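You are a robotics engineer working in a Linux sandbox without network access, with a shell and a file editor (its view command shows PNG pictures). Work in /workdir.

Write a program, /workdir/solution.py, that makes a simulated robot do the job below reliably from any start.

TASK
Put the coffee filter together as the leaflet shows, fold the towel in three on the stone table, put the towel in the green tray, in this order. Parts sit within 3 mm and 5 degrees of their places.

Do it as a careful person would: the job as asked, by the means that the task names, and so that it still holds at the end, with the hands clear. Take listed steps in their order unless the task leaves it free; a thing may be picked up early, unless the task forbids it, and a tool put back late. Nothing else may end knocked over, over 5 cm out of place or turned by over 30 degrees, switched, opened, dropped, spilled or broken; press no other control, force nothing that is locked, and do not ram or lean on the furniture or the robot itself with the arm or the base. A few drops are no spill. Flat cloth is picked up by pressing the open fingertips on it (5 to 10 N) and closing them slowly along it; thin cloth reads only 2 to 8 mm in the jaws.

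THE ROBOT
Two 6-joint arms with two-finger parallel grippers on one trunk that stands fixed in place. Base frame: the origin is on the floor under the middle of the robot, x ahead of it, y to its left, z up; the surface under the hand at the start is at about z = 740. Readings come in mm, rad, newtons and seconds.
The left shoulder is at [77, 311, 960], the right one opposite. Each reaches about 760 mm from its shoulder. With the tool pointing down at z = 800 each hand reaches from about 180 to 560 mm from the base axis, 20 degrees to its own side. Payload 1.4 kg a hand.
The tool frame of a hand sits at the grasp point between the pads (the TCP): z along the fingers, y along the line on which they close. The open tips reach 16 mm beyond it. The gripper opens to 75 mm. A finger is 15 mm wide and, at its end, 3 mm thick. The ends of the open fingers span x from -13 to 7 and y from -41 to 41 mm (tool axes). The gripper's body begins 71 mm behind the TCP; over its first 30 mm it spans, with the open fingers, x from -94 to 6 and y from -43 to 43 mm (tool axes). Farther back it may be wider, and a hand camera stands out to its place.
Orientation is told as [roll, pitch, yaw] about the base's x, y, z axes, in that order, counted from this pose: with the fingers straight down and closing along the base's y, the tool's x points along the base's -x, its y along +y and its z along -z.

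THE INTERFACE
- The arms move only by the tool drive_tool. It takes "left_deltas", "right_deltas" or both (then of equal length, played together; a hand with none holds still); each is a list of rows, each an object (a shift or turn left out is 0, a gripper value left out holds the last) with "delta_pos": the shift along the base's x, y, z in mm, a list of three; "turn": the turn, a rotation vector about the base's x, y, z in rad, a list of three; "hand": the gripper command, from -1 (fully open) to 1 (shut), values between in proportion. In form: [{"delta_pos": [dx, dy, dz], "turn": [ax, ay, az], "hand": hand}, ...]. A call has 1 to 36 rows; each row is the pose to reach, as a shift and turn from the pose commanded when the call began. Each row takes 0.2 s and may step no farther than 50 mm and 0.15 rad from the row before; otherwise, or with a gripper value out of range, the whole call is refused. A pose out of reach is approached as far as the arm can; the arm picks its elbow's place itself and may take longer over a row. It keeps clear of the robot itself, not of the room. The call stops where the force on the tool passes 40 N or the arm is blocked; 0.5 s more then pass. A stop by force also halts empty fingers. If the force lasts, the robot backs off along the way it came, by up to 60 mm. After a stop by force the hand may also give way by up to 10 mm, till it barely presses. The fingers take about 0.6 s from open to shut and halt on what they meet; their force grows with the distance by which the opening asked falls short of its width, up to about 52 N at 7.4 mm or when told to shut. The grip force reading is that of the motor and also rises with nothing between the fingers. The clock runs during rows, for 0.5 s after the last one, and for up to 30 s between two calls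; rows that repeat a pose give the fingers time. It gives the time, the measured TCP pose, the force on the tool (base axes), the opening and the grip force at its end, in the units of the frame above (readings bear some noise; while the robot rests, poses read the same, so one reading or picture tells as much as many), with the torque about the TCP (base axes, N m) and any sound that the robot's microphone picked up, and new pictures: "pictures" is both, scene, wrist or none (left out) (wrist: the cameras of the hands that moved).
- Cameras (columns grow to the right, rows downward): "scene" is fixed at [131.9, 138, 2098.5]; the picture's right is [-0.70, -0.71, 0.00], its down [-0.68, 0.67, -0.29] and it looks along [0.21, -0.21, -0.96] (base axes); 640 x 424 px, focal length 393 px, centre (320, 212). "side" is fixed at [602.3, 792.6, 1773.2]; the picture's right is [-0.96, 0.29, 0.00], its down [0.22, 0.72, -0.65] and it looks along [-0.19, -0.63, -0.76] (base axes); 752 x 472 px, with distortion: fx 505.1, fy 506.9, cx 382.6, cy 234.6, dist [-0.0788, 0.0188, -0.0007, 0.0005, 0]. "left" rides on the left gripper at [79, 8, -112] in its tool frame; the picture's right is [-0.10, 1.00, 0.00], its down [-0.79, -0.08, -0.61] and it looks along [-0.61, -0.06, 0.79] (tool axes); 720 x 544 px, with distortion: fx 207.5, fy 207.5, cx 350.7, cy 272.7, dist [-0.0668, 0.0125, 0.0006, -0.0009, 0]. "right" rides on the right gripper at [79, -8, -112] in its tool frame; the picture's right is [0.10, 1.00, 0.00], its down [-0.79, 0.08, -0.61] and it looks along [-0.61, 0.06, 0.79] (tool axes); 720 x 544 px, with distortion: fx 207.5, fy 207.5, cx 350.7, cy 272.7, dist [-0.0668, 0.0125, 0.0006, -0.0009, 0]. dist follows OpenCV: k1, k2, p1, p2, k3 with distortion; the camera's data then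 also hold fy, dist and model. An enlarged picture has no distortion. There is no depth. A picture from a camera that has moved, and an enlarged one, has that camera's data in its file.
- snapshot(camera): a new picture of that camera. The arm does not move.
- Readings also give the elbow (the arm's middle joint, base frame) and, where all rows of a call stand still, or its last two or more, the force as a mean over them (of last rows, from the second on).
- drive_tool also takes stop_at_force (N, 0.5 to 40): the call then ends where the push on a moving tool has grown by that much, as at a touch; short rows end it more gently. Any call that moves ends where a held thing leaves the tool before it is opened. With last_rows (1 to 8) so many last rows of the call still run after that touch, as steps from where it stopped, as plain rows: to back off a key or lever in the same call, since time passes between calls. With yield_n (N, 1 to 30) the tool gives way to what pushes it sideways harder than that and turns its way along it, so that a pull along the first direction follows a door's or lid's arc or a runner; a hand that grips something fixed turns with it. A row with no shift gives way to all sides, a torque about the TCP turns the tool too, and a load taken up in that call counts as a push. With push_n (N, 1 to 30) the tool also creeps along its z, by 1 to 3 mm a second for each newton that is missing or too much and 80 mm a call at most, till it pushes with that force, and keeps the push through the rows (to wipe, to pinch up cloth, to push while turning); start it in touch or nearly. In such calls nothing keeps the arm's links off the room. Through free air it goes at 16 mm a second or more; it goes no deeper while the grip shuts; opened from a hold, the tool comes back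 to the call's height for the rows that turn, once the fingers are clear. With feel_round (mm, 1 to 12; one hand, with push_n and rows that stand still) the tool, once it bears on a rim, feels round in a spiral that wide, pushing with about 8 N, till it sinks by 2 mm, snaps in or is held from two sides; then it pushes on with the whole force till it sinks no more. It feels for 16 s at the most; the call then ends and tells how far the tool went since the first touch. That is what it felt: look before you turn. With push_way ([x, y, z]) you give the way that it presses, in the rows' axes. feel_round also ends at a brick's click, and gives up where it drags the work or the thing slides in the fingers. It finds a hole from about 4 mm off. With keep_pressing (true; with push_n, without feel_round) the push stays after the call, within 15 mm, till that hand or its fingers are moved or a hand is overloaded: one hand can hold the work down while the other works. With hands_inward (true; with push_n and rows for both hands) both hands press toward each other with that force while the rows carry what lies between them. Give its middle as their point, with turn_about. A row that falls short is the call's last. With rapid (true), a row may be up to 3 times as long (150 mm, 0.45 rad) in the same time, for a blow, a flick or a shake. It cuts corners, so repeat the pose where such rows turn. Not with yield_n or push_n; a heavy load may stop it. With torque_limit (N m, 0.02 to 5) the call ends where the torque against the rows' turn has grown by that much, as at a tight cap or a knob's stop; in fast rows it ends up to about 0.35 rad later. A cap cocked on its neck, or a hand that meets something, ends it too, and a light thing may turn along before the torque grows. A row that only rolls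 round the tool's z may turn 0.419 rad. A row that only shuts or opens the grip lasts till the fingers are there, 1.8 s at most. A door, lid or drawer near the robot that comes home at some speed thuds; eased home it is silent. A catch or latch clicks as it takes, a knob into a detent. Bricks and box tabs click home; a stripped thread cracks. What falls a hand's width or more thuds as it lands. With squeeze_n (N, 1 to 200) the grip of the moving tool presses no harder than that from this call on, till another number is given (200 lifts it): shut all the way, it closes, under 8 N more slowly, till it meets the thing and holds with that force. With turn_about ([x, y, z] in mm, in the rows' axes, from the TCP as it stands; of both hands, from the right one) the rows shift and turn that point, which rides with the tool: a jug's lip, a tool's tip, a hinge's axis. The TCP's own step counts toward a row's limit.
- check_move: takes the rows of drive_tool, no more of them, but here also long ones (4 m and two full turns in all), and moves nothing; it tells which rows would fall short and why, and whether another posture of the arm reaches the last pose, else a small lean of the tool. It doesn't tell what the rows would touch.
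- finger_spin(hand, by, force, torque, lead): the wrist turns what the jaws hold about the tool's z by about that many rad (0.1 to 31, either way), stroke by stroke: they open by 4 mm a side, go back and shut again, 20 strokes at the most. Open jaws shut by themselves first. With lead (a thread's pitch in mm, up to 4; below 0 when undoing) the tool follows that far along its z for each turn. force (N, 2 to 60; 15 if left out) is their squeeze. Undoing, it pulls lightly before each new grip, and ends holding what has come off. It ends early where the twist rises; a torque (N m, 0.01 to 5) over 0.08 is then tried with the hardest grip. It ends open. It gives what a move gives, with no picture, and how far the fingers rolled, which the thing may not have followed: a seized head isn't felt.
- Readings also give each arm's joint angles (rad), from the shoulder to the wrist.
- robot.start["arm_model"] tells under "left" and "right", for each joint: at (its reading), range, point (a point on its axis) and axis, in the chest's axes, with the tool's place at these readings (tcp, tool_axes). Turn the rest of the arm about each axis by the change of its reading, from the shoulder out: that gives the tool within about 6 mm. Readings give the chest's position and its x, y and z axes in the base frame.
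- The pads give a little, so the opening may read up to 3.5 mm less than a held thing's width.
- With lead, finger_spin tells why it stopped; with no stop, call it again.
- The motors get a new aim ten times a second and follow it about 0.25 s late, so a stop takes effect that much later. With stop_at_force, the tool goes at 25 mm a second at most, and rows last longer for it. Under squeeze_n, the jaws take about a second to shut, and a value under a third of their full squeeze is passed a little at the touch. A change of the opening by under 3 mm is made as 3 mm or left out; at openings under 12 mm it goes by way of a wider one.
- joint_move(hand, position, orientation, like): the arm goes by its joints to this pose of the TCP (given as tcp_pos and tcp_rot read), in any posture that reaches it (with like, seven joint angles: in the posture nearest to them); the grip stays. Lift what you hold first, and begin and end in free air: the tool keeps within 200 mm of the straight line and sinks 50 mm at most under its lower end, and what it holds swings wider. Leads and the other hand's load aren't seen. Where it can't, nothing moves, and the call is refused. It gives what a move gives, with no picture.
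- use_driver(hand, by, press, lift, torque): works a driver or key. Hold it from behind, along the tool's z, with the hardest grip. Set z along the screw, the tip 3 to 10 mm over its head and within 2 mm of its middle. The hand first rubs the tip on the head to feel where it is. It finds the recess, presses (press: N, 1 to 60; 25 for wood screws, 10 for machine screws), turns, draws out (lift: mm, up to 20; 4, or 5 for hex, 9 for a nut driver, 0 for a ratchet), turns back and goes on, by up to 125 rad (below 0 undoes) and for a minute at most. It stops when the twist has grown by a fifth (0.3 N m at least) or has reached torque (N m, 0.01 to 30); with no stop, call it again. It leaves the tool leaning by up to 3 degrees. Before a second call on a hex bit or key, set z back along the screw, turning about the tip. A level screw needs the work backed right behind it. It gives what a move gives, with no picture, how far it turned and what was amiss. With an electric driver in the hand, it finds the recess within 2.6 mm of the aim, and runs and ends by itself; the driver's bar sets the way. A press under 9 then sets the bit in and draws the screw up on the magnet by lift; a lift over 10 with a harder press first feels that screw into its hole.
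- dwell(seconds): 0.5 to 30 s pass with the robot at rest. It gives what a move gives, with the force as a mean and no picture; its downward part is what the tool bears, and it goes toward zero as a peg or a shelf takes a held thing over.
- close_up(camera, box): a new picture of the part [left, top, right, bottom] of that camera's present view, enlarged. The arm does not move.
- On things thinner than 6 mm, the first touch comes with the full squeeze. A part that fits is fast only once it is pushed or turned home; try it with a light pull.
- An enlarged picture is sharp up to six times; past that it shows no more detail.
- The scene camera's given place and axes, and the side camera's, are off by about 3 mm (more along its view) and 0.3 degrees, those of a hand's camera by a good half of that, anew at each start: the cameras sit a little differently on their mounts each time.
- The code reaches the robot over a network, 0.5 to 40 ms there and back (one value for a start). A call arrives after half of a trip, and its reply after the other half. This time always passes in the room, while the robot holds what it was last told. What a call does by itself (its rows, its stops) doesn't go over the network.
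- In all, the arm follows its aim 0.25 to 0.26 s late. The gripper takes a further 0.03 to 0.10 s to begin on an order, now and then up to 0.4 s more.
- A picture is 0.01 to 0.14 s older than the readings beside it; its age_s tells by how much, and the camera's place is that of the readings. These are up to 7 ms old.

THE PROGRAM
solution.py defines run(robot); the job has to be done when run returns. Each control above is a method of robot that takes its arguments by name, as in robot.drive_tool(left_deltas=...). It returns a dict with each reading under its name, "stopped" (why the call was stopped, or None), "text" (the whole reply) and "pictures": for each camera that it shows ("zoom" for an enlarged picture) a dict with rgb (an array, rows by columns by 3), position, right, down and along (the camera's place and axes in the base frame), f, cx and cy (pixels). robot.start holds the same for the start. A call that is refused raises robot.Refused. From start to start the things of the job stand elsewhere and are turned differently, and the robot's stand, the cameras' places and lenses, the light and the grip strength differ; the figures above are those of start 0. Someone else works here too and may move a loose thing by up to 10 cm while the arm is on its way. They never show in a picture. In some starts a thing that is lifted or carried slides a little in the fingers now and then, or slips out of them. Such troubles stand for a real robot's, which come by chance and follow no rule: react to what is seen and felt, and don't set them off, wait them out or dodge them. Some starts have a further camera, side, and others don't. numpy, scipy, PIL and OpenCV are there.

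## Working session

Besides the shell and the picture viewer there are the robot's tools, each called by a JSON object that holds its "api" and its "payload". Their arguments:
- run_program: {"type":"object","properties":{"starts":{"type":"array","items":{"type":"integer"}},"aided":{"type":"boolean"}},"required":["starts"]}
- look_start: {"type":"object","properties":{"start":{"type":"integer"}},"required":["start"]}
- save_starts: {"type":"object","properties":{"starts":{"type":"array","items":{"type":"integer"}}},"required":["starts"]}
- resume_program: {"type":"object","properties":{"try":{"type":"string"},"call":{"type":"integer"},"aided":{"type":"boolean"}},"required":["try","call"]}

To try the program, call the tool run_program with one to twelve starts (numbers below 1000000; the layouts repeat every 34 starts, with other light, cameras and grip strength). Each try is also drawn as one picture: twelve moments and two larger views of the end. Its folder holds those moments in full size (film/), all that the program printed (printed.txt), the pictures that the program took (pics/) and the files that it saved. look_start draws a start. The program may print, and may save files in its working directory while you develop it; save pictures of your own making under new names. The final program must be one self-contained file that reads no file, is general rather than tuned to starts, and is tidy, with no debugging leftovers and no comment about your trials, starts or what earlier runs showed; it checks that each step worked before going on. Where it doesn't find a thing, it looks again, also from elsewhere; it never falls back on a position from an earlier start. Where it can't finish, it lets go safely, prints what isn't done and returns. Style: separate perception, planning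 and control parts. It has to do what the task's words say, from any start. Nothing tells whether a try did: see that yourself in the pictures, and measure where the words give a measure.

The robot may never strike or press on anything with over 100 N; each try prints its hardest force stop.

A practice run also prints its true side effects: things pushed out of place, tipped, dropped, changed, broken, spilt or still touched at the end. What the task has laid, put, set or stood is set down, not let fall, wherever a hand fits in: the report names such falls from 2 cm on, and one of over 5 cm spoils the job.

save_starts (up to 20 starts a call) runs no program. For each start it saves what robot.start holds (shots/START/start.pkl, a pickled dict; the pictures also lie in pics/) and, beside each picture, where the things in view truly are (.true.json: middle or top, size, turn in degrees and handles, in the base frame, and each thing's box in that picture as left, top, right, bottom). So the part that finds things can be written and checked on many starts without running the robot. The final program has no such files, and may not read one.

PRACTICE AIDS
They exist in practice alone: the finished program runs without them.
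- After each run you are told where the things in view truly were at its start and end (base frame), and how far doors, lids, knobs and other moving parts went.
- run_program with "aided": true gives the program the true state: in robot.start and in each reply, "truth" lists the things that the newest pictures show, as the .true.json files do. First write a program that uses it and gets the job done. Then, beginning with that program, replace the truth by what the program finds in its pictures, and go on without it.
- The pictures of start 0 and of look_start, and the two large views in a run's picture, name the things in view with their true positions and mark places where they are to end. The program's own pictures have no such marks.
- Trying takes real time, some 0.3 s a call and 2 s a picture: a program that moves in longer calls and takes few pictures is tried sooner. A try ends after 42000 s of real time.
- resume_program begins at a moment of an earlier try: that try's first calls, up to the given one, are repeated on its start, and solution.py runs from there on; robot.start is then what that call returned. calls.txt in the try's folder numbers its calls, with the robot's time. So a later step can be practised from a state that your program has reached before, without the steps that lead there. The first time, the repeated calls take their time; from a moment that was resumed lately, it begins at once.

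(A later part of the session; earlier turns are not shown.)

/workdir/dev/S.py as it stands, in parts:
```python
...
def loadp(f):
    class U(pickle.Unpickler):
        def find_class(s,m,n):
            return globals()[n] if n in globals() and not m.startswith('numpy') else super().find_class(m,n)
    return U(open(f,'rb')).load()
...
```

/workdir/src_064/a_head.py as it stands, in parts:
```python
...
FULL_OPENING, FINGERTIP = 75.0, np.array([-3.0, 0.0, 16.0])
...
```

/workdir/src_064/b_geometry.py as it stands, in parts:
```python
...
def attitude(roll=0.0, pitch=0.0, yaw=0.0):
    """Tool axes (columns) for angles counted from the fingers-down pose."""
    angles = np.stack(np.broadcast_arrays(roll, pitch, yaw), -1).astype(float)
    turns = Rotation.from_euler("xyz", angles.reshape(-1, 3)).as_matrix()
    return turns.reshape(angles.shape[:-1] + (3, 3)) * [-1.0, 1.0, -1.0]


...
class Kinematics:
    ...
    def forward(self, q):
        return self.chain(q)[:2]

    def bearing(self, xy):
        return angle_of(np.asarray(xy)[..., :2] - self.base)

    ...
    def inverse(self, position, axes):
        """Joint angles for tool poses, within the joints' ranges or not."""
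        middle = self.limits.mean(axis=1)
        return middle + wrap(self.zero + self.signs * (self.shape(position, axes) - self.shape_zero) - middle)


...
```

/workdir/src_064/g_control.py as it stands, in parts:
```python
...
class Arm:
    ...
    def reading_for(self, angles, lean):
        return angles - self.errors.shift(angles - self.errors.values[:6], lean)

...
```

```bash
cd /workdir/src; sed -n 200,400p m_towel_job.py; cd ../dev; cat mk.sh e20.py e42.py e44.py tw.py fl.py
```

```text
        planner, hands = self.planner, self.hands
        self.go(planner.forward_lays(self.span), best_tilt=0.5)
        hem = self.both_hold() and planner.hem(self.look("scene", planner.lane.point(-130, 0), 240.0), -1)
        if hem and self.accepts(hem.flaw):
            hands.carry(planner.zigzag(hem, self.span), (40.0, 25.0, 25.0, 25.0, 20.0), best_tilt=0.5)
            self.folded = self.both_hold()
            self.tray_steps = self.thin_grips = self.wedged_grips = 0
            hands.smooth_out()
        return self.folded

    # ---- the next step, by how the towel is held

    def from_table(self):
        """Go on with the towel as it lies; tells whether the job is done."""
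        cloth, planner = self.survey(), self.planner
        in_tray = planner.room.tray.distance(cloth.points).max() < 8
        self.views_in_tray = self.views_in_tray + [cloth] if in_tray else []
        self.folded = self.folded and (in_tray or self.tray_steps < 7 and self.is_neat(cloth))
        if self.folded and not in_tray:
            return self.into_tray(cloth)
        self.folded = self.folded and self.is_neat(max(self.views_in_tray[::-1], key=Cloth.is_whole))
        if self.errand:
            self.tray_rest = self.errand.home if self.folded else self.errand.outpost
            if not lies_at(planner.room.tray, self.tray_rest, 15):
                if not self.slide_tray(self.tray_rest, cloth.box()):
                    raise Failure("the hand has no room to slide the tray back")
                return False
        if self.folded:
            return True
        if self.errand:
            self.errand = None
            self.plan_anew()
        hem = planner.hem(cloth, 1)
        pinches = planner.side_pinches(hem.corners, hem.frame.angle) if hem else {}
        if len(pinches) == 2:
            if self.take(pinches):
                self.span, self.by_hem = max(self.hands.span() - 4, NARROW), self.accepts(hem.flaw)
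        elif self.take(pinches or dict([planner.first_pinch(cloth)])) and pinches:
            self.go([planner.hem_pull(*pinches.popitem())], 20.0)
            self.hands.let_go(self.hands.holding())
        return False

    def from_one_hand(self):
        """Let the towel hang, lay its lower end out and take that with the other hand."""
        planner, hands = self.planner, self.hands
        side, = hands.holding()
        other = OTHER[side]
        self.bench.park([other])
        if planner.tail_lines[side] is None:
            return self.put_down()
        first, last = planner.tail_lines[side]
        hands.carry({side: [hands.raised(side, TABLE_Z + 160)] + planner.through(side, [(first, CORNER_HANG_Z)])[side]})
        if not hands.holding([side]):
            return
        length = self.hanging_length(side)
        keep = length > 340
        places = [(first, TABLE_Z + length + 25), (first + 0.3 * (last - first), TABLE_Z + length - 35),
                  (last, TABLE_Z + max(length - 235, 30)), (last, TABLE_Z + 30)]
        hands.carry(planner.through(side, places[:-1] if keep else places))
        if not keep:
            hands.let_go([side])
            self.bench.park([side])
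        spot = first + 0.25 * (last - first)
        self.go(planner.lookouts(other, spot), 45.0, openings={other: FULL_OPENING}, best_tilt=0.35)
        cloth, hold = self.look(other, spot, 180.0), hands.stance(side) if keep else None
        pinch = cloth.tips and planner.pinch_at(other, cloth.tip(unit(first - last)), hold)
        if pinch:
            self.take({other: pinch})
            self.span = length - 60 if keep else NARROW
        elif keep:
            self.bench.park([other])
            hands.carry(planner.through(side, [(last, TABLE_Z + 30)]))
            hands.let_go([side])

    def from_both_hands(self):
        """Fold the towel if it hangs by a whole hem. Otherwise lay it out, for a better hold."""
        by_hem, self.by_hem = self.by_hem, False
        if not self.lift() or not (self.stretch(14.0, TOWEL_WIDTH) if by_hem else self.stretch(24.0, 460.0)):
            return
        if by_hem and (self.fold() or not self.both_hold() or not self.lift()):
            return
        if self.lay():
            cloth = self.look("scene", self.planner.lane.point(-90, 0), 260.0)
            if self.span < SHORT_SPAN and self.planner.hem(cloth, 1):
                self.turn_back()
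            elif self.span < SHORT_SPAN and not by_hem and cloth.breadth_toward(self.planner.lane.along) > 240:
                self.by_hem = True
            else:
                self.change_hold(cloth)

    def change_hold(self, cloth):
        """Let go with one hand and take a corner that lies free with it."""
        planner, hands = self.planner, self.hands
        self.go(planner.leans({side: hands.stance(side) for side in SIDES}))
        side, pinch = (planner.next_pinch(cloth, {side: hands.stance(side) for side in SIDES}, self.ages)
                       or (max(SIDES, key=self.ages.get), None))
        hands.let_go([side])
        corner = pinch and self.look(side, pinch.edge.point, 170.0).corner_near(pinch.edge.point)
        pinch = corner and planner.pinch_at(side, corner, hands.stance(OTHER[side]))
        if pinch:
            self.take({side: pinch})

    def shove_board(self, goal):
        """Push the board, with the filter on it, to a place; tells whether it has got there."""
        bench = self.bench
        for strokes_left in range(10, -1, -1):
            bench.park()
            if not bench.find_again(self.rig.picture("scene")):
                bench.find_again(self.rig.picture("right"))
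            board = bench.slab("board")
            turn = abs(wrap(board.angle - goal.angle, np.pi))
            astray = abs(goal.local(board.middle)[1]) > 15 or turn > 0.3
            stroke = strokes_left and astray and board_stroke(bench.room, self.rig.arms, goal)
            if not stroke:
                return norm(board.middle - goal.middle) < 45 and turn < 0.45
            self.hands.shove(*stroke)

    def slide_tray(self, goal, towel):
        """Take the tray to a place, or look for it if it stays behind; tells whether there is a way to that place."""
        outside_tray = self.planner.room.tray.distance(towel.middle) > 0
        move = self.errand.move(self.planner, goal, towel if outside_tray else None)
        if move and self.hands.slide(*move):
            self.bench.slabs["tray"] = np.r_[goal.middle, goal.angle]
        elif move:
            self.bench.find_again(self.rig.picture("right"))
        return move is not None

    def into_tray(self, cloth):
        """Bring the tray up behind the folded towel or, once it is there, draw the towel in."""
        planner = self.planner
        tray, packet = planner.room.tray, planner.packet(cloth)
        if not self.errand:
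            self.home = self.home if lies_at(tray, self.tray_rest, 25) else tray
            self.errand = TrayErrand(self.home, packet, planner.room.table)
        self.tray_steps += 1
        dock = tray_dock(packet, planner.room)
        if not lies_at(tray, dock, 22) and tray.distance(packet.middle) > 0:
            self.folded = planner.room.tray_space(dock.outline()).min() > 0 and self.slide_tray(dock, packet)
            return
        pinches, ways = planner.draw_in(packet, planner.grip_inset(cloth, packet) + 12 * min(self.thin_grips, 2),
                                        6 * (self.wedged_grips % 2))
        if len(pinches) < 2:
            self.folded = False
        elif self.take(pinches):
            self.draw(ways)

    def draw(self, ways):
        """Lift the folded towel's corners and, if each grip has closed on all the layers, draw it along the ways."""
        hands = self.hands
        hands.carry({side: way[:1] for side, way in ways.items()}, 12.0)
        openings = [arm.opening for arm in hands.arms.values()]
        thin, wedged = min(openings) < 2.35, max(openings) > 8
        if (thin or wedged) and self.thin_grips + self.wedged_grips < 3:
            self.thin_grips, self.wedged_grips = self.thin_grips + thin, self.wedged_grips + wedged
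            hands.carry({side: [at_height(way[0], TABLE_Z + 14)] for side, way in ways.items()}, 12.0)
        else:
            hands.carry({side: way[1:] for side, way in ways.items()}, 20.0)
        hands.smooth_out(TRAY_FLOOR_Z + 2)
#!/bin/bash
# usage: mk.sh [dev files...] -> solution.py = src/*.py + dev files
cd /workdir/dev; if [ $# -gt 0 ]; then cat $(LC_ALL=C ls ../src/*.py) "$@" z_wrap.py; else cat $(LC_ALL=C ls ../src/*.py); fi > /workdir/solution.py; python3 -m py_compile /workdir/solution.py
_FI,_TI,_job=FilterJob.__init__,TowelJob.__init__,run
def dev_fi(self,B): checkpoint(B,B.rig,'cal'); _FI(self,B); FD['J']=self
def dev_ti(self,B):
    note(FD['J'],'END'); B.park(); checkpoint(B,B.rig,'filter'); DEV['limit']=B.rig.robot.t+LIMIT; DEV['t0']=B.rig.robot.t; DEV['J']=self; _TI(self,B)
FilterJob.__init__,TowelJob.__init__=dev_fi,dev_ti
_fpd=FilterJob.put_down
def dev_fpd(self):
    if sys.exc_info()[1]: print('FILTERFAIL',sys.exc_info()[1])
    _fpd(self)
FilterJob.put_down=dev_fpd
LIMIT=2600
def run(robot):
    spy=Spy(robot); _job(spy); print('DONE t%d towel %d'%(spy.t,spy.t-DEV.get('t0',0)))
def run(robot):
    B=restore(robot,'059','filter'); rig=B.rig; rig.still=False; DEV['limit']=rig.robot.t+1500
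    J=DEV['J']=TowelJob(B)
    try: J.run()
    except (Failure,SystemError) as e: print('EXC',e)
    B.park(); print('DONE',rig.robot.t)
def run(robot):
    B=restore(robot,'064','filter'); rig=B.rig; rig.still=False; DEV['limit']=rig.robot.t+1500
    J=DEV['J']=TowelJob(B)
    attempt(J.make_room,'room'); checkpoint(J,rig,'room'); attempt(J.return_board,'back')
    B.park(); print('DONE',rig.robot.t)
exec(open('/workdir/dev/vis.py').read())
DEV={}
def posts_from_truth(B):
    T=B.rig.robot.truth; B.posts=[(*(np.array(T[n]['centre'])+toff(B))[:2],32.,895. if 'cup' in n else 825.) for n in T if 'filter' in n and 'board' not in n and 'leaflet' not in n]
def tcorners(J): return np.array(J.rig.robot.truth['towel']['own_corners'])+toff(J.bench)
def put(im,txt): cv2.putText(im,txt,(4,432),0,.8,(0,0,0),4); cv2.putText(im,txt,(4,432),0,.8,(255,255,255),2)
_look=TowelJob.look
def dev_look(self,camera,*a,**k):
    c=_look(self,camera,*a,**k); spy=self.rig.robot; v=self.rig.true_view(camera,View(spy.last['pictures']['zoom'])); t=spy.truth['towel']; C=tcorners(self); tag=sys._getframe(1).f_code.co_name.replace('from_','')[:4]+'F'*bool(self.folded)+'H'*bool(self.by_hem)
    im,P0=draw_cloth(c,v,''); f=441/len(im); im=cv2.resize(im,(441,441)); P=lambda p:tuple(int(a*f) for a in P0(p))
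    put(im,'%d #%d %s o%.2f'%(start_no(),spy.n,tag,t['lies_open']))
    for i,p in enumerate(C): cv2.putText(im,str(i),P(p),0,.7,(255,0,255),2)
    TowelJob.im=(im,P,'top_%03d.png'%spy.n); cv2.imwrite(TowelJob.im[2],im[...,::-1])
    print('LOOK #%d'%spy.n,tag,np.c_[self.planner.lane.local(C),C[:,2]-740].astype(int).tolist(),[int(norm(C[i]-C[i-1])) for i in range(4)],t['lies_open'],t['top_z'],'hems',[(int(h.frame.width),len(h.corners),int(h.flaw),int(h.overhang)) for h in c.hems],{k:v for k,v in t.items() if k not in('name','centre','corners','own_corners','lies_open','top_z','box')} or '')
    pickle.dump((v,t,self.bench.slabs,toff(self.bench),c.grid.origin,c.grid.count,self.bench.table_colours[camera],self.planner.lane,tag,np.packbits(c.hidden)),open('look_%03d.pkl'%spy.n,'wb'))
    return c
TowelJob.look=dev_look
_pinch=ClothHands.pinch
def dev_pinch(self,pinches):
    if hasattr(TowelJob,'im'):
        im,P,f=TowelJob.im
        for h,p in pinches.items():
            d=left_of(heading(p.yaw))*p.width/2; cv2.line(im,P(p.xy-d),P(p.xy+d),(0,0,0),3); cv2.putText(im,h[0].upper(),P(p.xy+d),0,.8,(0,0,0),2)
        cv2.imwrite(f,im[...,::-1])
    held=_pinch(self,pinches)
    for h,p in pinches.items():
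        print('PINCH #%d'%self.rig.robot.n,h,'flat' if p.edge.flat else 'end' if p.edge.body is not None else 'tip','V%s b%d w%d'%(getattr(p.edge,'v','-'),p.edge.breadth,p.width),'op',self.arms[h].opening,'tilt %.2f'%np.arccos(-self.arms[h].aim[1][2,2]),'err',np.r_[(self.tip(h)[:2]-p.xy-p.sweep)@np.c_[heading(p.yaw),left_of(heading(p.yaw))],self.tip(h)[2]-740])
        if DEV.get('shots') and p.edge.flat: shot(self.bench,self,h,'',45)
    return held
ClothHands.pinch=dev_pinch
def side_top(J,tag,P=None,rad=330):
    B=J.bench; B.rig.rest(); side_view(B.rig.robot,at(J.planner.lane.point(-90,0),930) if P is None else P,rad); im=B.rig.robot.last['pictures']['zoom']['rgb']; w=im.shape[1]; im=cv2.resize(im[:,w//2-236:w//2+236],(441,441))
    im=np.clip(im*1.3,0,255).astype(np.uint8); put(im,'%d #%d %s'%(start_no(),B.rig.robot.n,tag)); cv2.imwrite('top_%03d.png'%B.rig.robot.n,im[...,::-1])
def holds(J):
    C=tcorners(J); return {h:(int(np.linalg.norm(C-J.hands.tip(h),axis=1).argmin()),int(np.linalg.norm(C-J.hands.tip(h),axis=1).min()),J.rig.arms[h].opening) for h in J.hands.holding(SIDES)}
_hl=hang_length
def hang_length(view,tip,table):
    L=_hl(view,tip,table); J=DEV['J']; C=tcorners(J); print('HANG #%d est %d true %d'%(J.rig.robot.n,L,tip[2]-C[:,2].min()),holds(J))
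    pickle.dump((view,tip,table,C),open('hang_%03d.pkl'%J.rig.robot.n,'wb')); return L
_spread=TowelJob.stretch
def dev_spread(self,*q):
    a=self.span; DEV['T']=[]; s=_spread(self,*q); self.rig.picture('scene'); print('SPREAD #%d'%self.rig.robot.n,int(a),int(self.span),holds(self),DEV['T'][-2:],'hang',int(self.hands.tip('left')[2]-tcorners(self)[:,2].min()),'of',int(self.hands.tip('left')[2]-740)); return s
TowelJob.stretch=dev_spread
_ten=ClothHands.tension
def dev_ten(self):
    t=_ten(self); DEV['T'].append((int(self.span()),round(float(t),1))); return t
ClothHands.tension=dev_ten
_press=ClothHands.press
def dev_press(self,w,sh,sq):
    if sq>20: print('STIFF',{h:self.arms[h].opening for h in w})
    _press(self,w,sh,sq)
ClothHands.press=dev_press
_pd=TowelJob.put_down
def dev_pd(self):
    import traceback; e=sys.exc_info(); spy=self.rig.robot
    print('TROUBLE #%d'%spy.n,e[1],'>'.join(f.name for f in traceback.extract_tb(e[2]) if 'dev_' not in f.name))
    self.rig.robot=None; pickle.dump(self,open('trouble_%03d.pkl'%spy.n,'wb')); self.rig.robot=spy; _pd(self)
TowelJob.put_down=dev_pd
_sv=TowelJob.survey
def dev_sv(self):
    self.bench.park()
    if self.folded: checkpoint(self,self.rig,'f_%d'%(self.rig.robot.n+1))
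    if self.rig.robot.t>DEV.get('limit',1e9): raise SystemError('time')
    return _sv(self)
TowelJob.survey=dev_sv
for _n in ('from_one_hand','from_both_hands'):
    def _w(f):
        def dev_g(J):
            if J.rig.robot.t>DEV.get('limit',1e9)+60: raise SystemError('time')
            return f(J)
        return dev_g
    setattr(TowelJob,_n,_w(getattr(TowelJob,_n)))
def true_err(C):
    best=None
    for m in (1,-1):
        I=np.array([(0,140*m),(0,-140*m),(THIRD,-140*m),(THIRD,140*m)],float); I-=I.mean(0); X=C[:,:2]-C[:,:2].mean(0)
        a=np.arctan2(np.sum(I[:,0]*X[:,1]-I[:,1]*X[:,0]),np.sum(I*X)); e=np.linalg.norm(I@rotation([0,0,a])[:2,:2].T-X,axis=1)
        if best is None or e.max()<best.max(): best=e
    return best
_flaw=Cloth.fold_flaw
def dev_flaw(self):
    J=DEV['J']; f=_flaw(self); b=self.box(); C=tcorners(J); t=J.bench.slab('tray')
    print('PACKET #%d t%d flaw %.0f true'%(J.rig.robot.n,J.rig.robot.t,f),true_err(C).astype(int),'hems %d %d'%(norm(C[0]-C[1]),norm(C[2]-C[3])),'%d x %d'%(b.length,b.width),'out %d'%t.distance(self.points).max(),'at',t.local(b.middle).astype(int),'z',int(C[:,2].max()-740)); return f
Cloth.fold_flaw=dev_flaw
_so=ClothHands.smooth_out
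def dev_so(self,*a):
    J=DEV['J']; C=tcorners(J); op=[self.arms[h].opening for h in SIDES]; sp=self.span(); _so(self,*a); self.rig.picture('scene'); D=tcorners(J); i=min((0,2),key=lambda i:norm(D[i]+D[i+1]-self.tip('left')-self.tip('right')))
    print('WIPE #%d'%self.rig.robot.n,sys._getframe(1).f_code.co_name,op,'span %d hem before %d after %d z'%(sp,norm(C[i]-C[i+1]),norm(D[i]-D[i+1])),(D[i:i+2,2]-740).astype(int))
ClothHands.smooth_out=dev_so
_st=TowelJob.slide_tray
def dev_st(self,goal,*a):
    spy=self.rig.robot; n=spy.n; ok=_st(self,goal,*a); self.bench.park(); self.rig.picture('scene'); t=spy.truth['green tray']
    c=np.array(t['centre'])+toff(self.bench); print('TRAY #%d-%d'%(n,spy.n),'off',goal.local(c).astype(int),'turn %.0f'%np.degrees(wrap(np.radians(t['yaw']+90)-goal.angle,np.pi)),'z',t['centre'][2],ok); return ok
TowelJob.slide_tray=dev_st
_carry=ClothHands.carry
def dev_carry(self,ways,*a,**k):
    r=_carry(self,ways,*a,**k); f=sys._getframe(1).f_code.co_name
    if f=='draw' and len(ways['left'])==1: print('LIFTED',[self.arms[h].opening for h in SIDES])
    elif f=='draw': side_top(DEV['J'],'drawn',self.tip('left')/2+self.tip('right')/2-[40,0,0],210); print('DRAWN inset %d'%DEV.get('inset',-1),[self.arms[h].opening for h in SIDES],r)
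    if f=='slide': print('SLIDE',r,self.arms['right'].opening,self.arms['right'].force)
    return r
ClothHands.carry=dev_carry
_di=TowelPlanner.draw_in
def dev_di(self,packet,inset,*a): DEV['inset']=inset; return _di(self,packet,inset,*a)
TowelPlanner.draw_in=dev_di
_sh=ClothHands.shove
def dev_sh(self,side,*way):
    spy=self.rig.robot; n=spy.n
    def f():
        b=spy.truth['coffee filter board']; return b['centre'][:2],b['yaw'],Rect(b['centre'][:2],np.radians(b['yaw']+90),0,0).local(np.array(spy.truth['filter lid']['centre'])).astype(int).tolist(),spy.truth['filter lid']['centre'][2]
    a=f(); _sh(self,side,*way); self.bench.park(); self.rig.picture('scene'); print('SHOVE #%d-%d'%(n,spy.n),side,[w[:2].astype(int).tolist() for w in way[:2]],'tilt %.2f'%way[2],a,'->',f())
ClothHands.shove=dev_sh
_pa=TowelPlanner.__init__
def dev_pa(self,*a): _pa(self,*a); print('LANE',self.lane and (self.lane.middle,self.lane.angle,self.tail_lines))
TowelPlanner.__init__=dev_pa
TN={'cup':'plain filter cup','chamber':'pierced filter chamber','plunger':'filter plunger','lid':'filter lid'}
_track=Sight.track; FD={'ims':{},'J':None}
def track(self,guess,*a,**kw):
    p=_track(self,guess,*a,**kw); J=FD['J']; spy=J.rig.robot; n=spy.n; view=self.view
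    if n not in FD['ims']: FD['ims']={n:np.clip(view.rgb*1.4,0,255).astype(np.uint8),'k':0}; FD['rec']=[]
    im=FD['ims'][n]; k=FD['ims']['k']; FD['ims']['k']+=1
    for q,col in ((guess,(255,255,0)),(p,(0,255,0) if p.seen>.3 else (255,0,0))):
        R=turn_onto(UP,q.axis)
        for u in view.project(q.centre+at(heading(np.arange(0,6.28,.2))*q.kind.radius,0)@R.T): cv2.circle(im,(int(u[0]),int(u[1])),2,col,-1)
    cv2.putText(im,'%d #%d %s %.2f t%.1f'%(start_no(),n,p.kind.name,p.seen,np.degrees(p.tilt)),(5,58+28*k),0,.9,(255,255,255),2); cv2.imwrite('p_%03d.jpg'%n,im[...,::-1])
    t=spy.truth.get(TN[p.kind.name]); e=p.point(p.kind.height/2)-t['centre']-toff(J.bench) if t else None
    if p.seen>.25 or a[0]<10: print('TRACK #%d'%n,p.kind.name,'seen %.2f'%p.seen,'moved',p.centre-guess.centre,'tilt %.1f/%s'%(np.degrees(p.tilt),t and t['tilt']),'err',e)
    FD['rec'].append((guess,a,p))
    if FD.get('save'): pickle.dump((view,J.bench.table_colours[J.side],FD['rec'],dict(spy.truth),toff(J.bench),J.arm.pose),open('p_%03d.pkl'%n,'wb'))
    return p
Sight.track=track
def note(J,tag,x=0,side=False):
    T=J.rig.robot.truth
    if not T: return
    c=np.array(T[TN['cup']]['centre']); 
    if side: side_view(J.rig.robot,c+[0,0,60],70); cv2.imwrite('s_%03d.png'%J.rig.robot.n,J.rig.robot.last['pictures']['zoom']['rgb'][...,::-1])
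    else: J.rig.robot.snapshot(camera=J.side)
    c=np.array(T[TN['cup']]['centre'])
    print('NOTE #%d'%J.rig.robot.n,tag,np.round(x,1),{n[:3]:((np.array(T[TN[n]]['centre'])-c).astype(int).tolist(),T[TN[n]]['tilt']) for n in TN if n!='cup' and TN[n] in T and norm((np.array(T[TN[n]]['centre'])-c)[:2])<30},'cup',c,T[TN['cup']]['tilt'])
def logged(cls,name):
    f=getattr(cls,name)
    def g(s,*a,**k):
        r=f(s,*a,**k); print('STEP',name,[getattr(getattr(x,'kind',x),'name','') for x in a[:1]],r if isinstance(r,(bool,np.bool_)) else '','built',s.built,[k.name for k in s.loose]); return r
    setattr(cls,name,g)
for _n in ('survey','add','relocate','leave','in_place','stand_up'): logged(FilterJob,_n)
_knob=Sight.shows_knob
def shows_knob(self,p):
    r=_knob(self,p); n=FD['J'].rig.robot.n; pickle.dump((self.view,FD['J'].bench.table_colours[FD['J'].side],p),open('k_%03d.pkl'%n,'wb')); print('STEP knob',r); return r
Sight.shows_knob=shows_knob
_kc=Sight.knob_contrast
def knob_contrast(self,p):
    r=_kc(self,p); print('STEP lidknob %.2f'%r); return r
Sight.knob_contrast=knob_contrast
_firm=is_firm
def is_firm(h):
    print('FIRM',h.kind.name,'%.1f'%((PAD-h.point(h.kind.grip_level))@h.axis),'seen %.2f'%h.seen); return _firm(h)
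for _n in ('slip_on','lower_into'):
    def _w(f,n=_n):
        def g(J,*a):
            h,u=f(J,*a)
            note(J,n,-99 if h is None or u is None else (J.placed(h).point(0)-u.point(h.kind.seat-u.kind.seat))); return h,u
        return g
    setattr(FilterJob,_n,_w(getattr(FilterJob,_n)))
_lt=lying_tube
def lying_tube(kind,sights,middle,ground):
    p=_lt(kind,sights,middle,ground); J=FD['J']; t=J.rig.robot.truth.get(TN[kind.name]); n=J.rig.robot.n
    print('LYING #%d'%n,kind.name,len(sights),'seen %.2f'%p.seen,'at',p.point(kind.height/2),'axis',p.axis,'err',t and p.point(kind.height/2)-t['centre']-toff(J.bench),t and t['tilt'])
    pickle.dump(([s.view for s in sights],middle,ground,J.bench.table_colours[J.side],dict(J.rig.robot.truth),toff(J.bench)),open('ly_%03d.pkl'%n,'wb')); return p
_grip,_rel=FilterJob.grip,FilterJob.release
def snap(J,tag):
    side_view(J.rig.robot,J.pad(),110); im=J.rig.robot.last['pictures']['zoom']['rgb']; w=im.shape[1]; im=np.clip(cv2.resize(im[:,w//2-236:w//2+236],(441,441))*1.3,0,255).astype(np.uint8)
    cv2.putText(im,'%d #%d %s'%(start_no(),J.rig.robot.n,tag),(4,432),0,.8,(255,255,255),2); cv2.imwrite('top_%03d.png'%J.rig.robot.n,im[...,::-1])
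def dev_grip(J,part,a):
    h=_grip(J,part,a)
    if part.lies: print('RIGHT take',np.round(angles_of(J.arm.aim[1]),2),'op',J.arm.opening); snap(J,'took')
    return h
def dev_rel(J,kind):
    up=sys._getframe(1).f_code.co_name=='stand_up'
    if up: print('RIGHT give',np.round(angles_of(J.arm.aim[1]),2),'op',J.arm.opening,J.rig.stopped); snap(J,'set')
    _rel(J,kind)
    if up: J.rig.robot.snapshot(camera=J.side); print('RIGHT then',J.rig.robot.truth[TN[kind.name]]['tilt'])
FilterJob.grip,FilterJob.release=dev_grip,dev_rel
_ul=upturned_lid
def upturned_lid(sights,middle,ground):
    p=_ul(sights,middle,ground); J=FD['J']; t=J.rig.robot.truth.get(TN['lid']); n=J.rig.robot.n
    print('LYING #%d'%n,'lid',len(sights),'seen %.2f'%p.seen,'at',p.point(13),'axis',p.axis,'err',t and p.point(13)-t['centre']-toff(J.bench),t and t['tilt']); return p
```

```bash
cd /workdir; ls runs | tail -3; cat dev/harness.py | head -120; grep -E '^(SHOVE|LANE|TROUBLE|DONE|Not done|EXC)' runs/067_start202/log.txt | cut -c1-260
```

```text
066_start100
067_start202
067_start236


# ---- development harness
import os, sys, time, pickle
np.set_printoptions(precision=1,suppress=True,linewidth=170)
def start_no(): return int(os.getcwd().split('_start')[1].split('_')[0])
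def _register():
    import types
    m=types.ModuleType(__name__); m.__dict__.update(globals()); sys.modules[__name__]=m
class Spy:
    def __init__(s,robot):
        _register(); Spy.me=s
        s.r=robot; s.start=robot.start; s.Refused=robot.Refused; s.n=0; s.t0=time.time(); s.t=0
        s.truth={t['name']:t for t in robot.start.get('truth',[])}
        sys.stdout=open('log.txt','w',buffering=1)
    def __getattr__(s,name):
        if name.startswith('__'): raise AttributeError(name)
        def call(**kw):
            r=getattr(s.r,name)(**kw); s.n+=1; s.last=r; s.t=r.get('time_s',s.t)
            for t in r.get('truth',[]): s.truth[t['name']]=t
            notes=[l for l in r.get('text','').split('\n') if not l.startswith(('time_s','left_','right_','chest','left joints allow','right joints allow','taken','every row')) and 'of its own' not in l and l.strip()]
            if name=='drive_tool':
                print('#%d t=%.0f/%.0f'%(s.n,s.t,time.time()-s.t0),*['%s[%d] %s F%s op %s'%(h[0],len(kw[h+'_deltas']),r[h+'_tcp_pos'],r[h+'_contact_force'],r[h+'_opening']) for h in SIDES if h+'_deltas' in kw],{k:v for k,v in kw.items() if 'deltas' not in k} or '',*[n[:220] for n in notes])
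            elif notes and name!='dwell': print('#%d'%s.n,name,*[n[:220] for n in notes])
            return r
        return call
def checkpoint(obj,rig,name):
    spy=rig.robot; rig.stand({'left':[None]}); rig.robot=None
    pickle.dump((obj,spy.n,spy.truth),open('ck_%s.pkl'%name,'wb')); rig.robot=spy; print('CHECKPOINT',name,spy.n)
def restore(robot,run,name):
    _register()
    obj,n,truth=pickle.load(open('/workdir/runs/%s_start%d/ck_%s.pkl'%(run,start_no(),name),'rb'))
    spy=Spy(robot); spy.n=n; spy.truth=truth; obj.rig.robot=spy; return obj
def side_view(spy,P,rad):
    if not hasattr(Spy,'sv'): Spy.sv=View(spy.start['pictures']['side'] if 'side' in spy.start.get('pictures',{}) else spy.snapshot(camera='side')['pictures']['side'])
    v=Spy.sv; u=v.project(np.array(P,float)); h=v.size*np.clip(2*rad*v.focal[0]/norm(v.position-P)/v.size[1],1/6,.95)/2; u=np.clip(u,h,v.size-h)
    spy.close_up(camera='side',box=[int(a) for a in np.r_[u-h,u+h]])
LANE None
SHOVE #535-579 right [[486, -181], [629, 21]] tilt 0.70 ([573.0, -135.0], -139.0, [-96, 18], 873.0) -> ([704.0, 29.0], -140.0, [-96, 17], 873.0)
LANE (array([ 520., -180.]), 0.5, {'left': None, 'right': (array([ 371.5, -158.5]), array([ 349. , -442.7]))})
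TROUBLE #693 the hands have no room to lay the towel run>from_both_hands>lift>go>first_fit
TROUBLE #791 the hands have no room to lay the towel run>from_both_hands>lift>go>first_fit
TROUBLE #970 the hands have no room to lay the towel run>from_both_hands>lift>go>first_fit
TROUBLE #1143 the hands have no room to lay the towel run>from_both_hands>lift>go>first_fit
TROUBLE #1231 the hands have no room to lay the towel run>from_both_hands>lift>go>first_fit
TROUBLE #1359 the hands have no room to lay the towel run>from_both_hands>lift>go>first_fit
TROUBLE #1451 the hands have no room to lay the towel run>from_both_hands>lift>go>first_fit
TROUBLE #1484 the hands have no room to lay the towel run>from_table>survey>look_again>go>first_fit
TROUBLE #1513 the hands have no room to lay the towel run>from_table>survey>look_again>go>first_fit
TROUBLE #1542 the hands have no room to lay the towel run>from_table>survey>look_again>go>first_fit
TROUBLE #1571 the hands have no room to lay the towel run>from_table>survey>look_again>go>first_fit
TROUBLE #1600 the hands have no room to lay the towel run>from_table>survey>look_again>go>first_fit
TROUBLE #1629 the hands have no room to lay the towel run>from_table>survey>look_again>go>first_fit
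Not done: fold the towel and put it in the tray. Reason: the hands have no room to lay the towel.
SHOVE #1644-1678 left [[695, 212], [642, 146]] tilt 0.65 ([704.0, 29.0], -140.0, [-96, 17], 873.0) -> ([702.0, 25.0], -138.0, [-87, 1], 873.0)
SHOVE #1680-1701 left [[677, 201], [626, 133]] tilt 0.60 ([702.0, 25.0], -138.0, [-87, 1], 873.0) -> ([699.0, 18.0], -136.0, [-74, -40], 873.0)
SHOVE #1702-1720 left [[683, 206], [630, 140]] tilt 0.60 ([699.0, 18.0], -136.0, [-74, -40], 873.0) -> ([685.0, -20.0], -122.0, [-73, -40], 873.0)
SHOVE #1721-1743 left [[661, 144], [602, 83]] tilt 0.60 ([685.0, -20.0], -122.0, [-73, -40], 873.0) -> ([667.0, -50.0], -107.0, [-74, -38], 873.0)
SHOVE #1744-1766 left [[680, 82], [617, 24]] tilt 0.70 ([667.0, -50.0], -107.0, [-74, -38], 873.0) -> ([649.0, -89.0], -97.0, [-74, -38], 873.0)
SHOVE #1767-1798 left [[662, 35], [590, -9]] tilt 0.70 ([649.0, -89.0], -97.0, [-74, -38], 873.0) -> ([642.0, -112.0], -90.0, [-74, -38], 873.0)
SHOVE #1799-1826 left [[641, 5], [561, -21]] tilt 0.70 ([642.0, -112.0], -90.0, [-74, -38], 873.0) -> ([642.0, -121.0], -87.0, [-75, -37], 873.0)
SHOVE #1827-1858 left [[638, -6], [558, -23]] tilt 0.70 ([642.0, -121.0], -87.0, [-75, -37], 873.0) -> ([640.0, -122.0], -87.0, [-74, -38], 873.0)
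SHOVE #1860-1880 left [[635, -16], [569, -23]] tilt 0.70 ([640.0, -122.0], -87.0, [-74, -38], 873.0) -> ([640.0, -122.0], -87.0, [-75, -38], 873.0)
SHOVE #1881-1900 left [[636, -8], [557, -24]] tilt 0.70 ([640.0, -122.0], -87.0, [-75, -38], 873.0) -> ([640.0, -123.0], -87.0, [-75, -37], 873.0)
Not done: put the board back in its place. Reason: the hands do not get it there.
DONE t2290 towel 1783
```

```bash
cd /workdir; grep -n 'push_n' runs/067_start202/calls.txt | tail -20 | cut -c1-260; ls runs/067_start202 | grep -v -E '^(p_|top_|look_|k_)' | head -40; cat dev/cl0.py dev/cl1.py dev/z_wrap.py
```

```text
cal.pkl
calls.txt
ck_cal.pkl
ck_f_839.pkl
ck_filter.pkl
film
film.png
hang_1018.pkl
hang_1159.pkl
hang_1178.pkl
hang_1259.pkl
hang_1375.pkl
hang_1394.pkl
hang_590.pkl
hang_618.pkl
hang_639.pkl
hang_737.pkl
hang_849.pkl
hang_869.pkl
hang_998.pkl
log.txt
pics
printed.txt
solution.py
trouble_1143.pkl
trouble_1231.pkl
trouble_1359.pkl
trouble_1451.pkl
trouble_1484.pkl
trouble_1513.pkl
trouble_1542.pkl
trouble_1571.pkl
trouble_1600.pkl
trouble_1629.pkl
trouble_693.pkl
trouble_791.pkl
trouble_970.pkl
def toff(B):
    T=B.rig.robot.truth; return at((B.slabs['tray'][:2]-T['green tray']['centre'][:2]+B.slabs['board'][:2]-T['coffee filter board']['centre'][:2])/2,0)
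def look(B,rad=260,park=True,tag=''):
    if park: B.park()
    spy=B.rig.robot; z=B.rig.close_up('scene',around(spy.truth['towel']['centre'],rad)); t=spy.truth['towel']; C=np.array(t['own_corners'])
    print('LOOK #%d'%spy.n,tag,C.astype(int).tolist(),[int(norm(C[i]-C[i-1])) for i in range(4)],t['lies_open'],t['top_z'],{k:v for k,v in t.items() if k not in('name','centre','corners','own_corners','lies_open','top_z','box')} or '')
    g=Grid((430,B.mid),300,1.25); im=sample(z.rgb,g.pixels(z,741))[::-1,::-1].copy(); cv2.putText(im,'%d #%d %s'%(start_no(),spy.n,tag),(5,20),0,.7,(255,255,0),2); cv2.imwrite('top_%03d.png'%spy.n,im[...,::-1])
    pickle.dump((z,t,B.slabs,toff(B)),open('look_%03d.pkl'%spy.n,'wb'))
    return C+toff(B),np.array(t['centre'])+toff(B)
_calibrate=calibrate
def calibrate(k,scenes,shots,places):
    r=_calibrate(k,scenes,shots,places); print('CAL',{c:(len(v),round(float(np.median(v)),2)) for c,v in r[3].items()},*[np.degrees(e.values[:6]) for e in r[0].values()])
    pickle.dump((scenes[0],shots,Spy.me.truth),open('cal.pkl','wb')); return r
def shot(B,H,h,tag,rad=60):
    z=B.rig.close_up(h,around(H.tip(h),rad)); im=cv2.resize(z.rgb,(360,272),interpolation=cv2.INTER_AREA); cv2.putText(im,'%s %s %.1f'%(h[0],tag,B.rig.arms[h].opening),(3,260),0,.6,(255,255,0),1); cv2.imwrite('w_%03d.png'%B.rig.robot.n,im[...,::-1])
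def sshot(B,P,rad,tag):
    B.rig.rest(); side_view(B.rig.robot,P,rad); im=cv2.resize(B.rig.robot.last['pictures']['zoom']['rgb'],(433,272),interpolation=cv2.INTER_AREA)[:,36:396].copy(); cv2.putText(im,tag,(3,260),0,.6,(255,255,0),1); cv2.imwrite('w_%03d.png'%B.rig.robot.n,im[...,::-1])
def far_pair(C):
    pair=max(((0,1),(2,3)),key=lambda p:C[p[0],0]+C[p[1],0]); i,j=sorted(pair,key=lambda i:-C[i,1]); return C[i,:2],C[j,:2]
def grab(B,H,spots,**kw):
    held=H.pinch(spots,**kw)
    for k in range(3):
        miss={h:spots[h] for h in spots if h not in held}
        if not miss: break
        print('MISS',list(miss)); H.let_go(list(miss)); held+=H.pinch(miss,**kw)
    return held

_run=run
def run(robot):
    import traceback
    try: _run(robot)
    except Exception: print('EXC',traceback.format_exc())
```

```bash
cd /workdir; head -5 runs/067_start202/calls.txt | cut -c1-300; for r in 066_start100 067_start202; do echo $r; grep -B1 -A3 "'push_n': 3.0" runs/$r/log.txt | cut -c1-170 | head -70; done
```

```text
1 1.7 s drive_tool
2 2.7 s dwell
3 2.7 s snapshot
4 5.3 s drive_tool
5 6.3 s dwell
066_start100
#244 t=243/12 r[1] [498.4, -203.9, 765.5] F[0.8, 0.5, -2.0] op 74.7 
#245 t=246/19 r[10] [495.1, -202.7, 752.3] F[-4.4, -1.0, 7.2] op 74.4 {'push_n': 3.0, 'push_way': [0, 0, -1]}
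#246 t=247/21 r[2] [495.7, -202.5, 753.1] F[-3.6, -1.9, 2.1] op 74.7 
#248 t=248/25 r[1] [496.0, -205.7, 754.1] F[3.0, 0.9, -2.0] op 74.7 
#250 t=250/30 r[1] [496.2, -204.3, 754.4] F[0.9, -1.3, -1.8] op 74.7 
067_start202
#538 t=515/528 r[1] [478.9, -190.7, 764.1] F[2.5, 0.7, -2.3] op 74.9 
#539 t=518/534 r[10] [475.7, -191.7, 753.0] F[-1.0, 0.4, 1.8] op 74.9 {'push_n': 3.0, 'push_way': [0, 0, -1]}
#540 t=518/536 r[1] [486.2, -192.3, 758.3] F[0.0, 0.2, -1.7] op 74.9 
#542 t=520/540 r[1] [486.6, -193.0, 755.0] F[-2.2, -0.1, 2.0] op 74.9 
#544 t=522/543 r[1] [485.4, -192.6, 754.3] F[1.1, 0.2, 0.7] op 74.9 
--
#1647 t=1918/4000 l[1] [688.7, 205.3, 773.8] F[7.1, -2.2, -2.4] op 74.9  stops so far: 2
#1648 t=1921/4001 l[10] [690.4, 204.6, 752.6] F[-1.4, -0.4, 1.8] op 74.9 {'push_n': 3.0, 'push_way': [0, 0, -1]} stops so far: 2
#1649 t=1922/4002 l[1] [695.7, 204.0, 750.6] F[-8.4, 1.4, 0.9] op 74.9  stops so far: 2
#1651 t=1924/4004 l[1] [692.4, 204.8, 750.9] F[8.6, -0.8, -1.9] op 74.9  stops so far: 2
#1653 t=1925/4005 l[1] [696.5, 203.8, 758.0] F[-2.1, 1.1, -2.2] op 74.9  stops so far: 2
--
#1683 t=1966/4075 l[1] [675.3, 193.1, 778.2] F[0.5, -0.4, -1.4] op 74.9  stops so far: 3
#1684 t=1968/4078 l[10] [677.5, 192.2, 768.0] F[1.2, 1.0, 6.8] op 74.9 {'push_n': 3.0, 'push_way': [0, 0, -1]} stops so far: 3
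#1685 t=1969/4079 l[1] [677.4, 194.3, 769.7] F[-8.7, 1.2, 1.0] op 74.9  stops so far: 3
#1687 t=1971/4080 l[1] [676.9, 192.9, 771.5] F[-8.0, 1.9, 1.3] op 74.9  stops so far: 3
#1689 t=1973/4082 l[4] [670.7, 179.6, 770.7] F[6.1, 0.9, 3.1] op 74.9  stops so far: 3
--
#1704 t=1997/4118 l[1] [682.6, 197.7, 779.4] F[-7.3, 2.2, 0.6] op 74.9  stops so far: 3
#1705 t=2000/4119 l[10] [679.5, 196.8, 759.5] F[-0.7, 1.7, 8.5] op 74.9 {'push_n': 3.0, 'push_way': [0, 0, -1]} stops so far: 3
#1706 t=2000/4120 l[1] [682.8, 198.6, 763.5] F[-7.4, 1.6, 1.0] op 74.9  stops so far: 3
#1708 t=2002/4121 l[4] [674.1, 186.1, 763.4] F[7.9, -0.5, 0.1] op 74.9  stops so far: 3
#1710 t=2005/4124 l[4] [655.1, 165.4, 763.7] F[6.4, -0.1, 1.0] op 74.9  stops so far: 3
--
#1724 t=2027/4143 l[1] [660.4, 136.0, 780.3] F[-7.5, 2.2, 1.4] op 74.9  stops so far: 3
#1725 t=2029/4144 l[10] [655.5, 136.0, 759.1] F[-9.7, 3.6, 7.7] op 74.9 {'push_n': 3.0, 'push_way': [0, 0, -1]} stops so far: 3
#1726 t=2030/4145 l[1] [656.4, 136.3, 760.8] F[-7.4, 2.9, 6.0] op 74.9  stops so far: 3
#1728 t=2032/4146 l[1] [656.7, 137.3, 761.4] F[-1.7, 1.4, 4.4] op 74.9  stops so far: 3
#1730 t=2034/4147 l[1] [663.7, 138.1, 763.6] F[6.1, -1.0, 0.2] op 74.9  stops so far: 3
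--
#1747 t=2059/4172 l[1] [677.2, 73.8, 782.7] F[4.6, -1.9, -0.1] op 74.9  stops so far: 3
#1748 t=2062/4174 l[10] [677.7, 72.6, 761.4] F[-3.2, 2.2, 6.5] op 74.9 {'push_n': 3.0, 'push_way': [0, 0, -1]} stops so far: 3
#1749 t=2063/4174 l[1] [677.8, 72.9, 762.6] F[5.1, -0.9, 3.6] op 74.9  stops so far: 3
#1751 t=2065/4176 l[4] [670.0, 66.7, 764.8] F[8.2, 0.7, 1.5] op 74.5  stops so far: 3
#1753 t=2067/4179 l[4] [643.6, 43.2, 763.1] F[6.7, -0.3, 1.3] op 74.9  stops so far: 3
--
#1768 t=2091/4206 l[21] [657.2, 27.8, 778.6] F[-2.6, 1.4, 2.3] op 74.9  stops so far: 3
#1769 t=2094/4208 l[10] [658.0, 27.3, 762.3] F[-0.9, 0.9, 7.0] op 74.9 {'push_n': 3.0, 'push_way': [0, 0, -1]} stops so far: 3
#1770 t=2094/4208 l[1] [663.1, 27.7, 767.5] F[-6.2, 2.7, 1.0] op 74.9  stops so far: 3
#1772 t=2096/4209 l[1] [663.6, 28.0, 767.5] F[-0.5, -0.1, 1.2] op 74.9  stops so far: 3
#1774 t=2098/4211 l[1] [661.5, 28.0, 763.9] F[0.5, -0.3, 1.3] op 74.9  stops so far: 3
--
#1802 t=2134/4249 l[1] [637.0, -4.6, 782.0] F[-0.7, 1.0, -2.3] op 74.9  stops so far: 3
#1803 t=2136/4251 l[10] [634.8, -3.0, 761.4] F[-8.6, 3.5, 10.6] op 74.9 {'push_n': 3.0, 'push_way': [0, 0, -1]} stops so far: 3
#1804 t=2137/4252 l[1] [635.9, -2.8, 762.6] F[-5.5, 3.6, 5.7] op 74.9  stops so far: 3
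#1806 t=2139/4253 l[1] [637.1, -0.4, 762.3] F[1.3, -1.4, 7.2] op 74.9  stops so far: 3
#1808 t=2141/4254 l[1] [637.9, -1.8, 763.4] F[3.8, -1.6, 3.2] op 74.9  stops so far: 3
--
#1830 t=2171/4286 l[1] [632.1, -14.6, 778.9] F[8.1, -3.3, -1.7] op 74.9  stops so far: 3
#1831 t=2173/4288 l[10] [628.5, -13.1, 761.6] F[-1.3, 1.3, 10.6] op 74.9 {'push_n': 3.0, 'push_way': [0, 0, -1]} stops so far: 3
#1832 t=2174/4288 l[1] [631.9, -11.8, 761.3] F[-4.1, 3.1, 12.9] op 74.9  stops so far: 3
#1834 t=2176/4290 l[1] [639.6, -14.1, 763.6] F[2.5, -1.5, 4.2] op 74.9  stops so far: 3
#1836 t=2178/4291 l[1] [636.9, -14.6, 764.8] F[0.2, 1.0, -1.2] op 74.9  stops so far: 3
--
#1863 t=2213/4320 l[1] [628.2, -26.0, 781.8] F[-4.8, 2.2, 0.5] op 74.9  stops so far: 3
#1864 t=2215/4321 l[10] [622.9, -23.7, 762.3] F[1.1, -0.3, 9.2] op 74.9 {'push_n': 3.0, 'push_way': [0, 0, -1]} stops so far: 3
#1865 t=2216/4322 l[2] [626.4, -20.3, 761.3] F[-10.1, 5.1, 11.0] op 74.9  stops so far: 3
#1867 t=2218/4323 l[1] [626.8, -22.8, 763.2] F[2.3, 0.1, 6.7] op 74.9  stops so far: 3
#1869 t=2220/4324 l[1] [626.1, -23.3, 764.0] F[3.3, -0.6, 4.7] op 74.9  stops so far: 3
--
#1884 t=2244/4346 l[1] [631.5, -16.8, 780.3] F[3.5, -1.8, -0.9] op 74.9  stops so far: 3
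#1885 t=2246/4348 l[10] [628.2, -14.1, 761.8] F[-8.1, 3.5, 8.2] op 74.9 {'push_n': 3.0, 'push_way': [0, 0, -1]} stops so far: 3
#1886 t=2247/4348 l[2] [630.8, -16.4, 762.5] F[-6.5, 4.0, 5.7] op 74.9  stops so far: 3
#1888 t=2250/4350 l[4] [620.6, -19.1, 765.5] F[7.2, -4.0, 0.5] op 74.9  stops so far: 3
#1890 t=2252/4352 l[4] [591.9, -24.6, 765.0] F[6.6, -2.7, -1.2] op 74.9  stops so far: 3
```

```bash
cd /workdir/dev; cat S.py; cat > /tmp/t.py <<'E'
from S import *
B,n,truth=loadp('/workdir/runs/067_start202/ck_filter.pkl')
for side,p,tilt,yaw in [('right',[475.7,-191.7,753.0],0.7,np.radians(41)),('left',[690.4,204.6,752.6],.65,None),('left',[677.5,192.2,768.0],.6,None),('left',[679.5,196.8,759.5],.6,None),('left',[655.5,136,759.1],.6,None),('left',[677.7,72.6,761.4],.7,None),('left',[658,27.3,762.3],.7,None),('left',[634.8,-3,761.4],.7,None)]:
    arm=B.rig.arms[side]; p=np.array(p,float); yaw=arm.kinematics.bearing(p) if yaw is None else yaw
    ax=attitude(0,-tilt,yaw); g=p.copy()
    for _ in range(6):
        q=arm.kinematics.inverse(g,ax); r=arm.kinematics.forward(arm.reading_for(q,np.zeros(6)))[0]; g=g+p-r
    z=(g+ax@FINGERTIP)[2]; print(side,np.round(g+ax@FINGERTIP,1),'excess %.1f'%(z-740-8*np.sin(tilt)))
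E
PYTHONPATH=.:$PYTHONPATH python3 /tmp/t.py
```

```text
# loads the current src modules into one namespace:  from S import *
import glob as _g, json, os, pickle, sys, time, glob
for _f in sorted(_g.glob('/workdir/src/*.py')): exec(compile(open(_f).read(),_f,'exec'),globals())
np.set_printoptions(precision=2,suppress=True,linewidth=170)
def truth(s):
    th={}
    for f in glob.glob(f'/workdir/shots/{s%34}/pics/*.true.json'):
        for t in json.load(open(f))['things']: th[t['name']]=t
    return th
def start(s): return pickle.load(open(f'/workdir/shots/{s}/start.pkl','rb'))
def loadv(f):
    f=f[:-4] if f.endswith('.png') else f
    j=f+'.json' if os.path.exists(f+'.json') else os.path.join(os.path.dirname(f),'000_'+f.split('_')[-1]+'.json')
    c=json.load(open(j)); c['rgb']=cv2.imread(f+'.png')[:,:,::-1].copy(); return View(c)
def save_montage(ims,cols,W=None,f='/workdir/dev/m.png'):
    if W: ims=[cv2.resize(i,(W,int(i.shape[0]*W/i.shape[1])),interpolation=cv2.INTER_AREA) for i in ims]
    ims=[np.dstack([i]*3) if i.ndim==2 else i for i in ims]
    H=max(i.shape[0] for i in ims); W=max(i.shape[1] for i in ims)
    ims=[np.pad(i,((0,H-i.shape[0]),(0,W-i.shape[1]),(0,0))) for i in ims]; ims+=[ims[0]*0]*(-len(ims)%cols)
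    cv2.imwrite(f,np.vstack([np.hstack(ims[i:i+cols]) for i in range(0,len(ims),cols)])[:,:,::-1])
sys.modules['<run_path>']=sys.modules[__name__]
def scatter(x,y,c,title='',W=480):
    im=np.full((W,W,3),255,np.uint8); x,y=np.asarray(x,float),np.asarray(y,float)
    if not len(x): return im
    lo=np.array([x.min(),y.min()]); hi=np.array([x.max(),y.max()])+1e-6; P=lambda a,b:(int(35+(a-lo[0])/(hi[0]-lo[0])*(W-45)),int(W-25-(b-lo[1])/(hi[1]-lo[1])*(W-50)))
    for k in (0,1):
        st=10**np.floor(np.log10(hi[k]-lo[k])); st=st/5 if (hi[k]-lo[k])/st<2 else st/2 if (hi[k]-lo[k])/st<5 else st
        for t in np.arange(np.ceil(lo[k]/st)*st,hi[k],st):
            a,b=(P(t,lo[1]),P(t,hi[1])) if k==0 else (P(lo[0],t),P(hi[0],t)); cv2.line(im,a,b,(220,220,220)); cv2.putText(im,'%g'%round(t,4),(a[0]-12,W-8) if k==0 else (0,a[1]+4),0,.4,(0,0,0))
    for a,b,k in zip(x,y,np.broadcast_to(c,x.shape)): cv2.circle(im,P(a,b),2,[(0,0,255),(255,0,0),(0,160,0),(0,0,0)][int(k)],-1)
    cv2.putText(im,title,(40,15),0,.5,(0,0,0)); return im
def loadp(f):
    class U(pickle.Unpickler):
        def find_class(s,m,n):
            return globals()[n] if n in globals() and not m.startswith('numpy') else super().find_class(m,n)
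    return U(open(f,'rb')).load()
def cloth_of(f):
    v,t,slabs,to,origin,count,col,lane,tag,hid=loadp(f); hid=np.unpackbits(hid)[:count*count].reshape(count,count)>0
    sl={n:Rect(p[:2],p[2],*SLABS[n][0]) for n,p in slabs.items()}; tb=table_frame(sl['tray'],sl['board'])
    c=Cloth(v,origin+count*.75,count*.75,col,lambda xy:(tb.distance(xy)>40)|(sl['board'].distance(xy)<4),lambda xy:cv2.dilate(cv2.resize(hid.astype(np.uint8),xy.shape[:2]),disc(int(os.environ.get('DIL',0))))>0)
    c.lane,c.C,c.tag,c.view=lane,np.array(t['own_corners'])+to,tag,v; return c
right [ 481.4 -180.9  744.4] excess -0.7
left [692.8 213.4 729.4] excess -15.4
left [679.7 200.9 744.8] excess 0.3
left [681.5 205.5 736.3] excess -8.2
left [658.3 144.3 736.2] excess -8.4
left [nan nan nan] excess nan
left [nan nan nan] excess nan
left [640.7   4.4 738.1] excess -7.0
```

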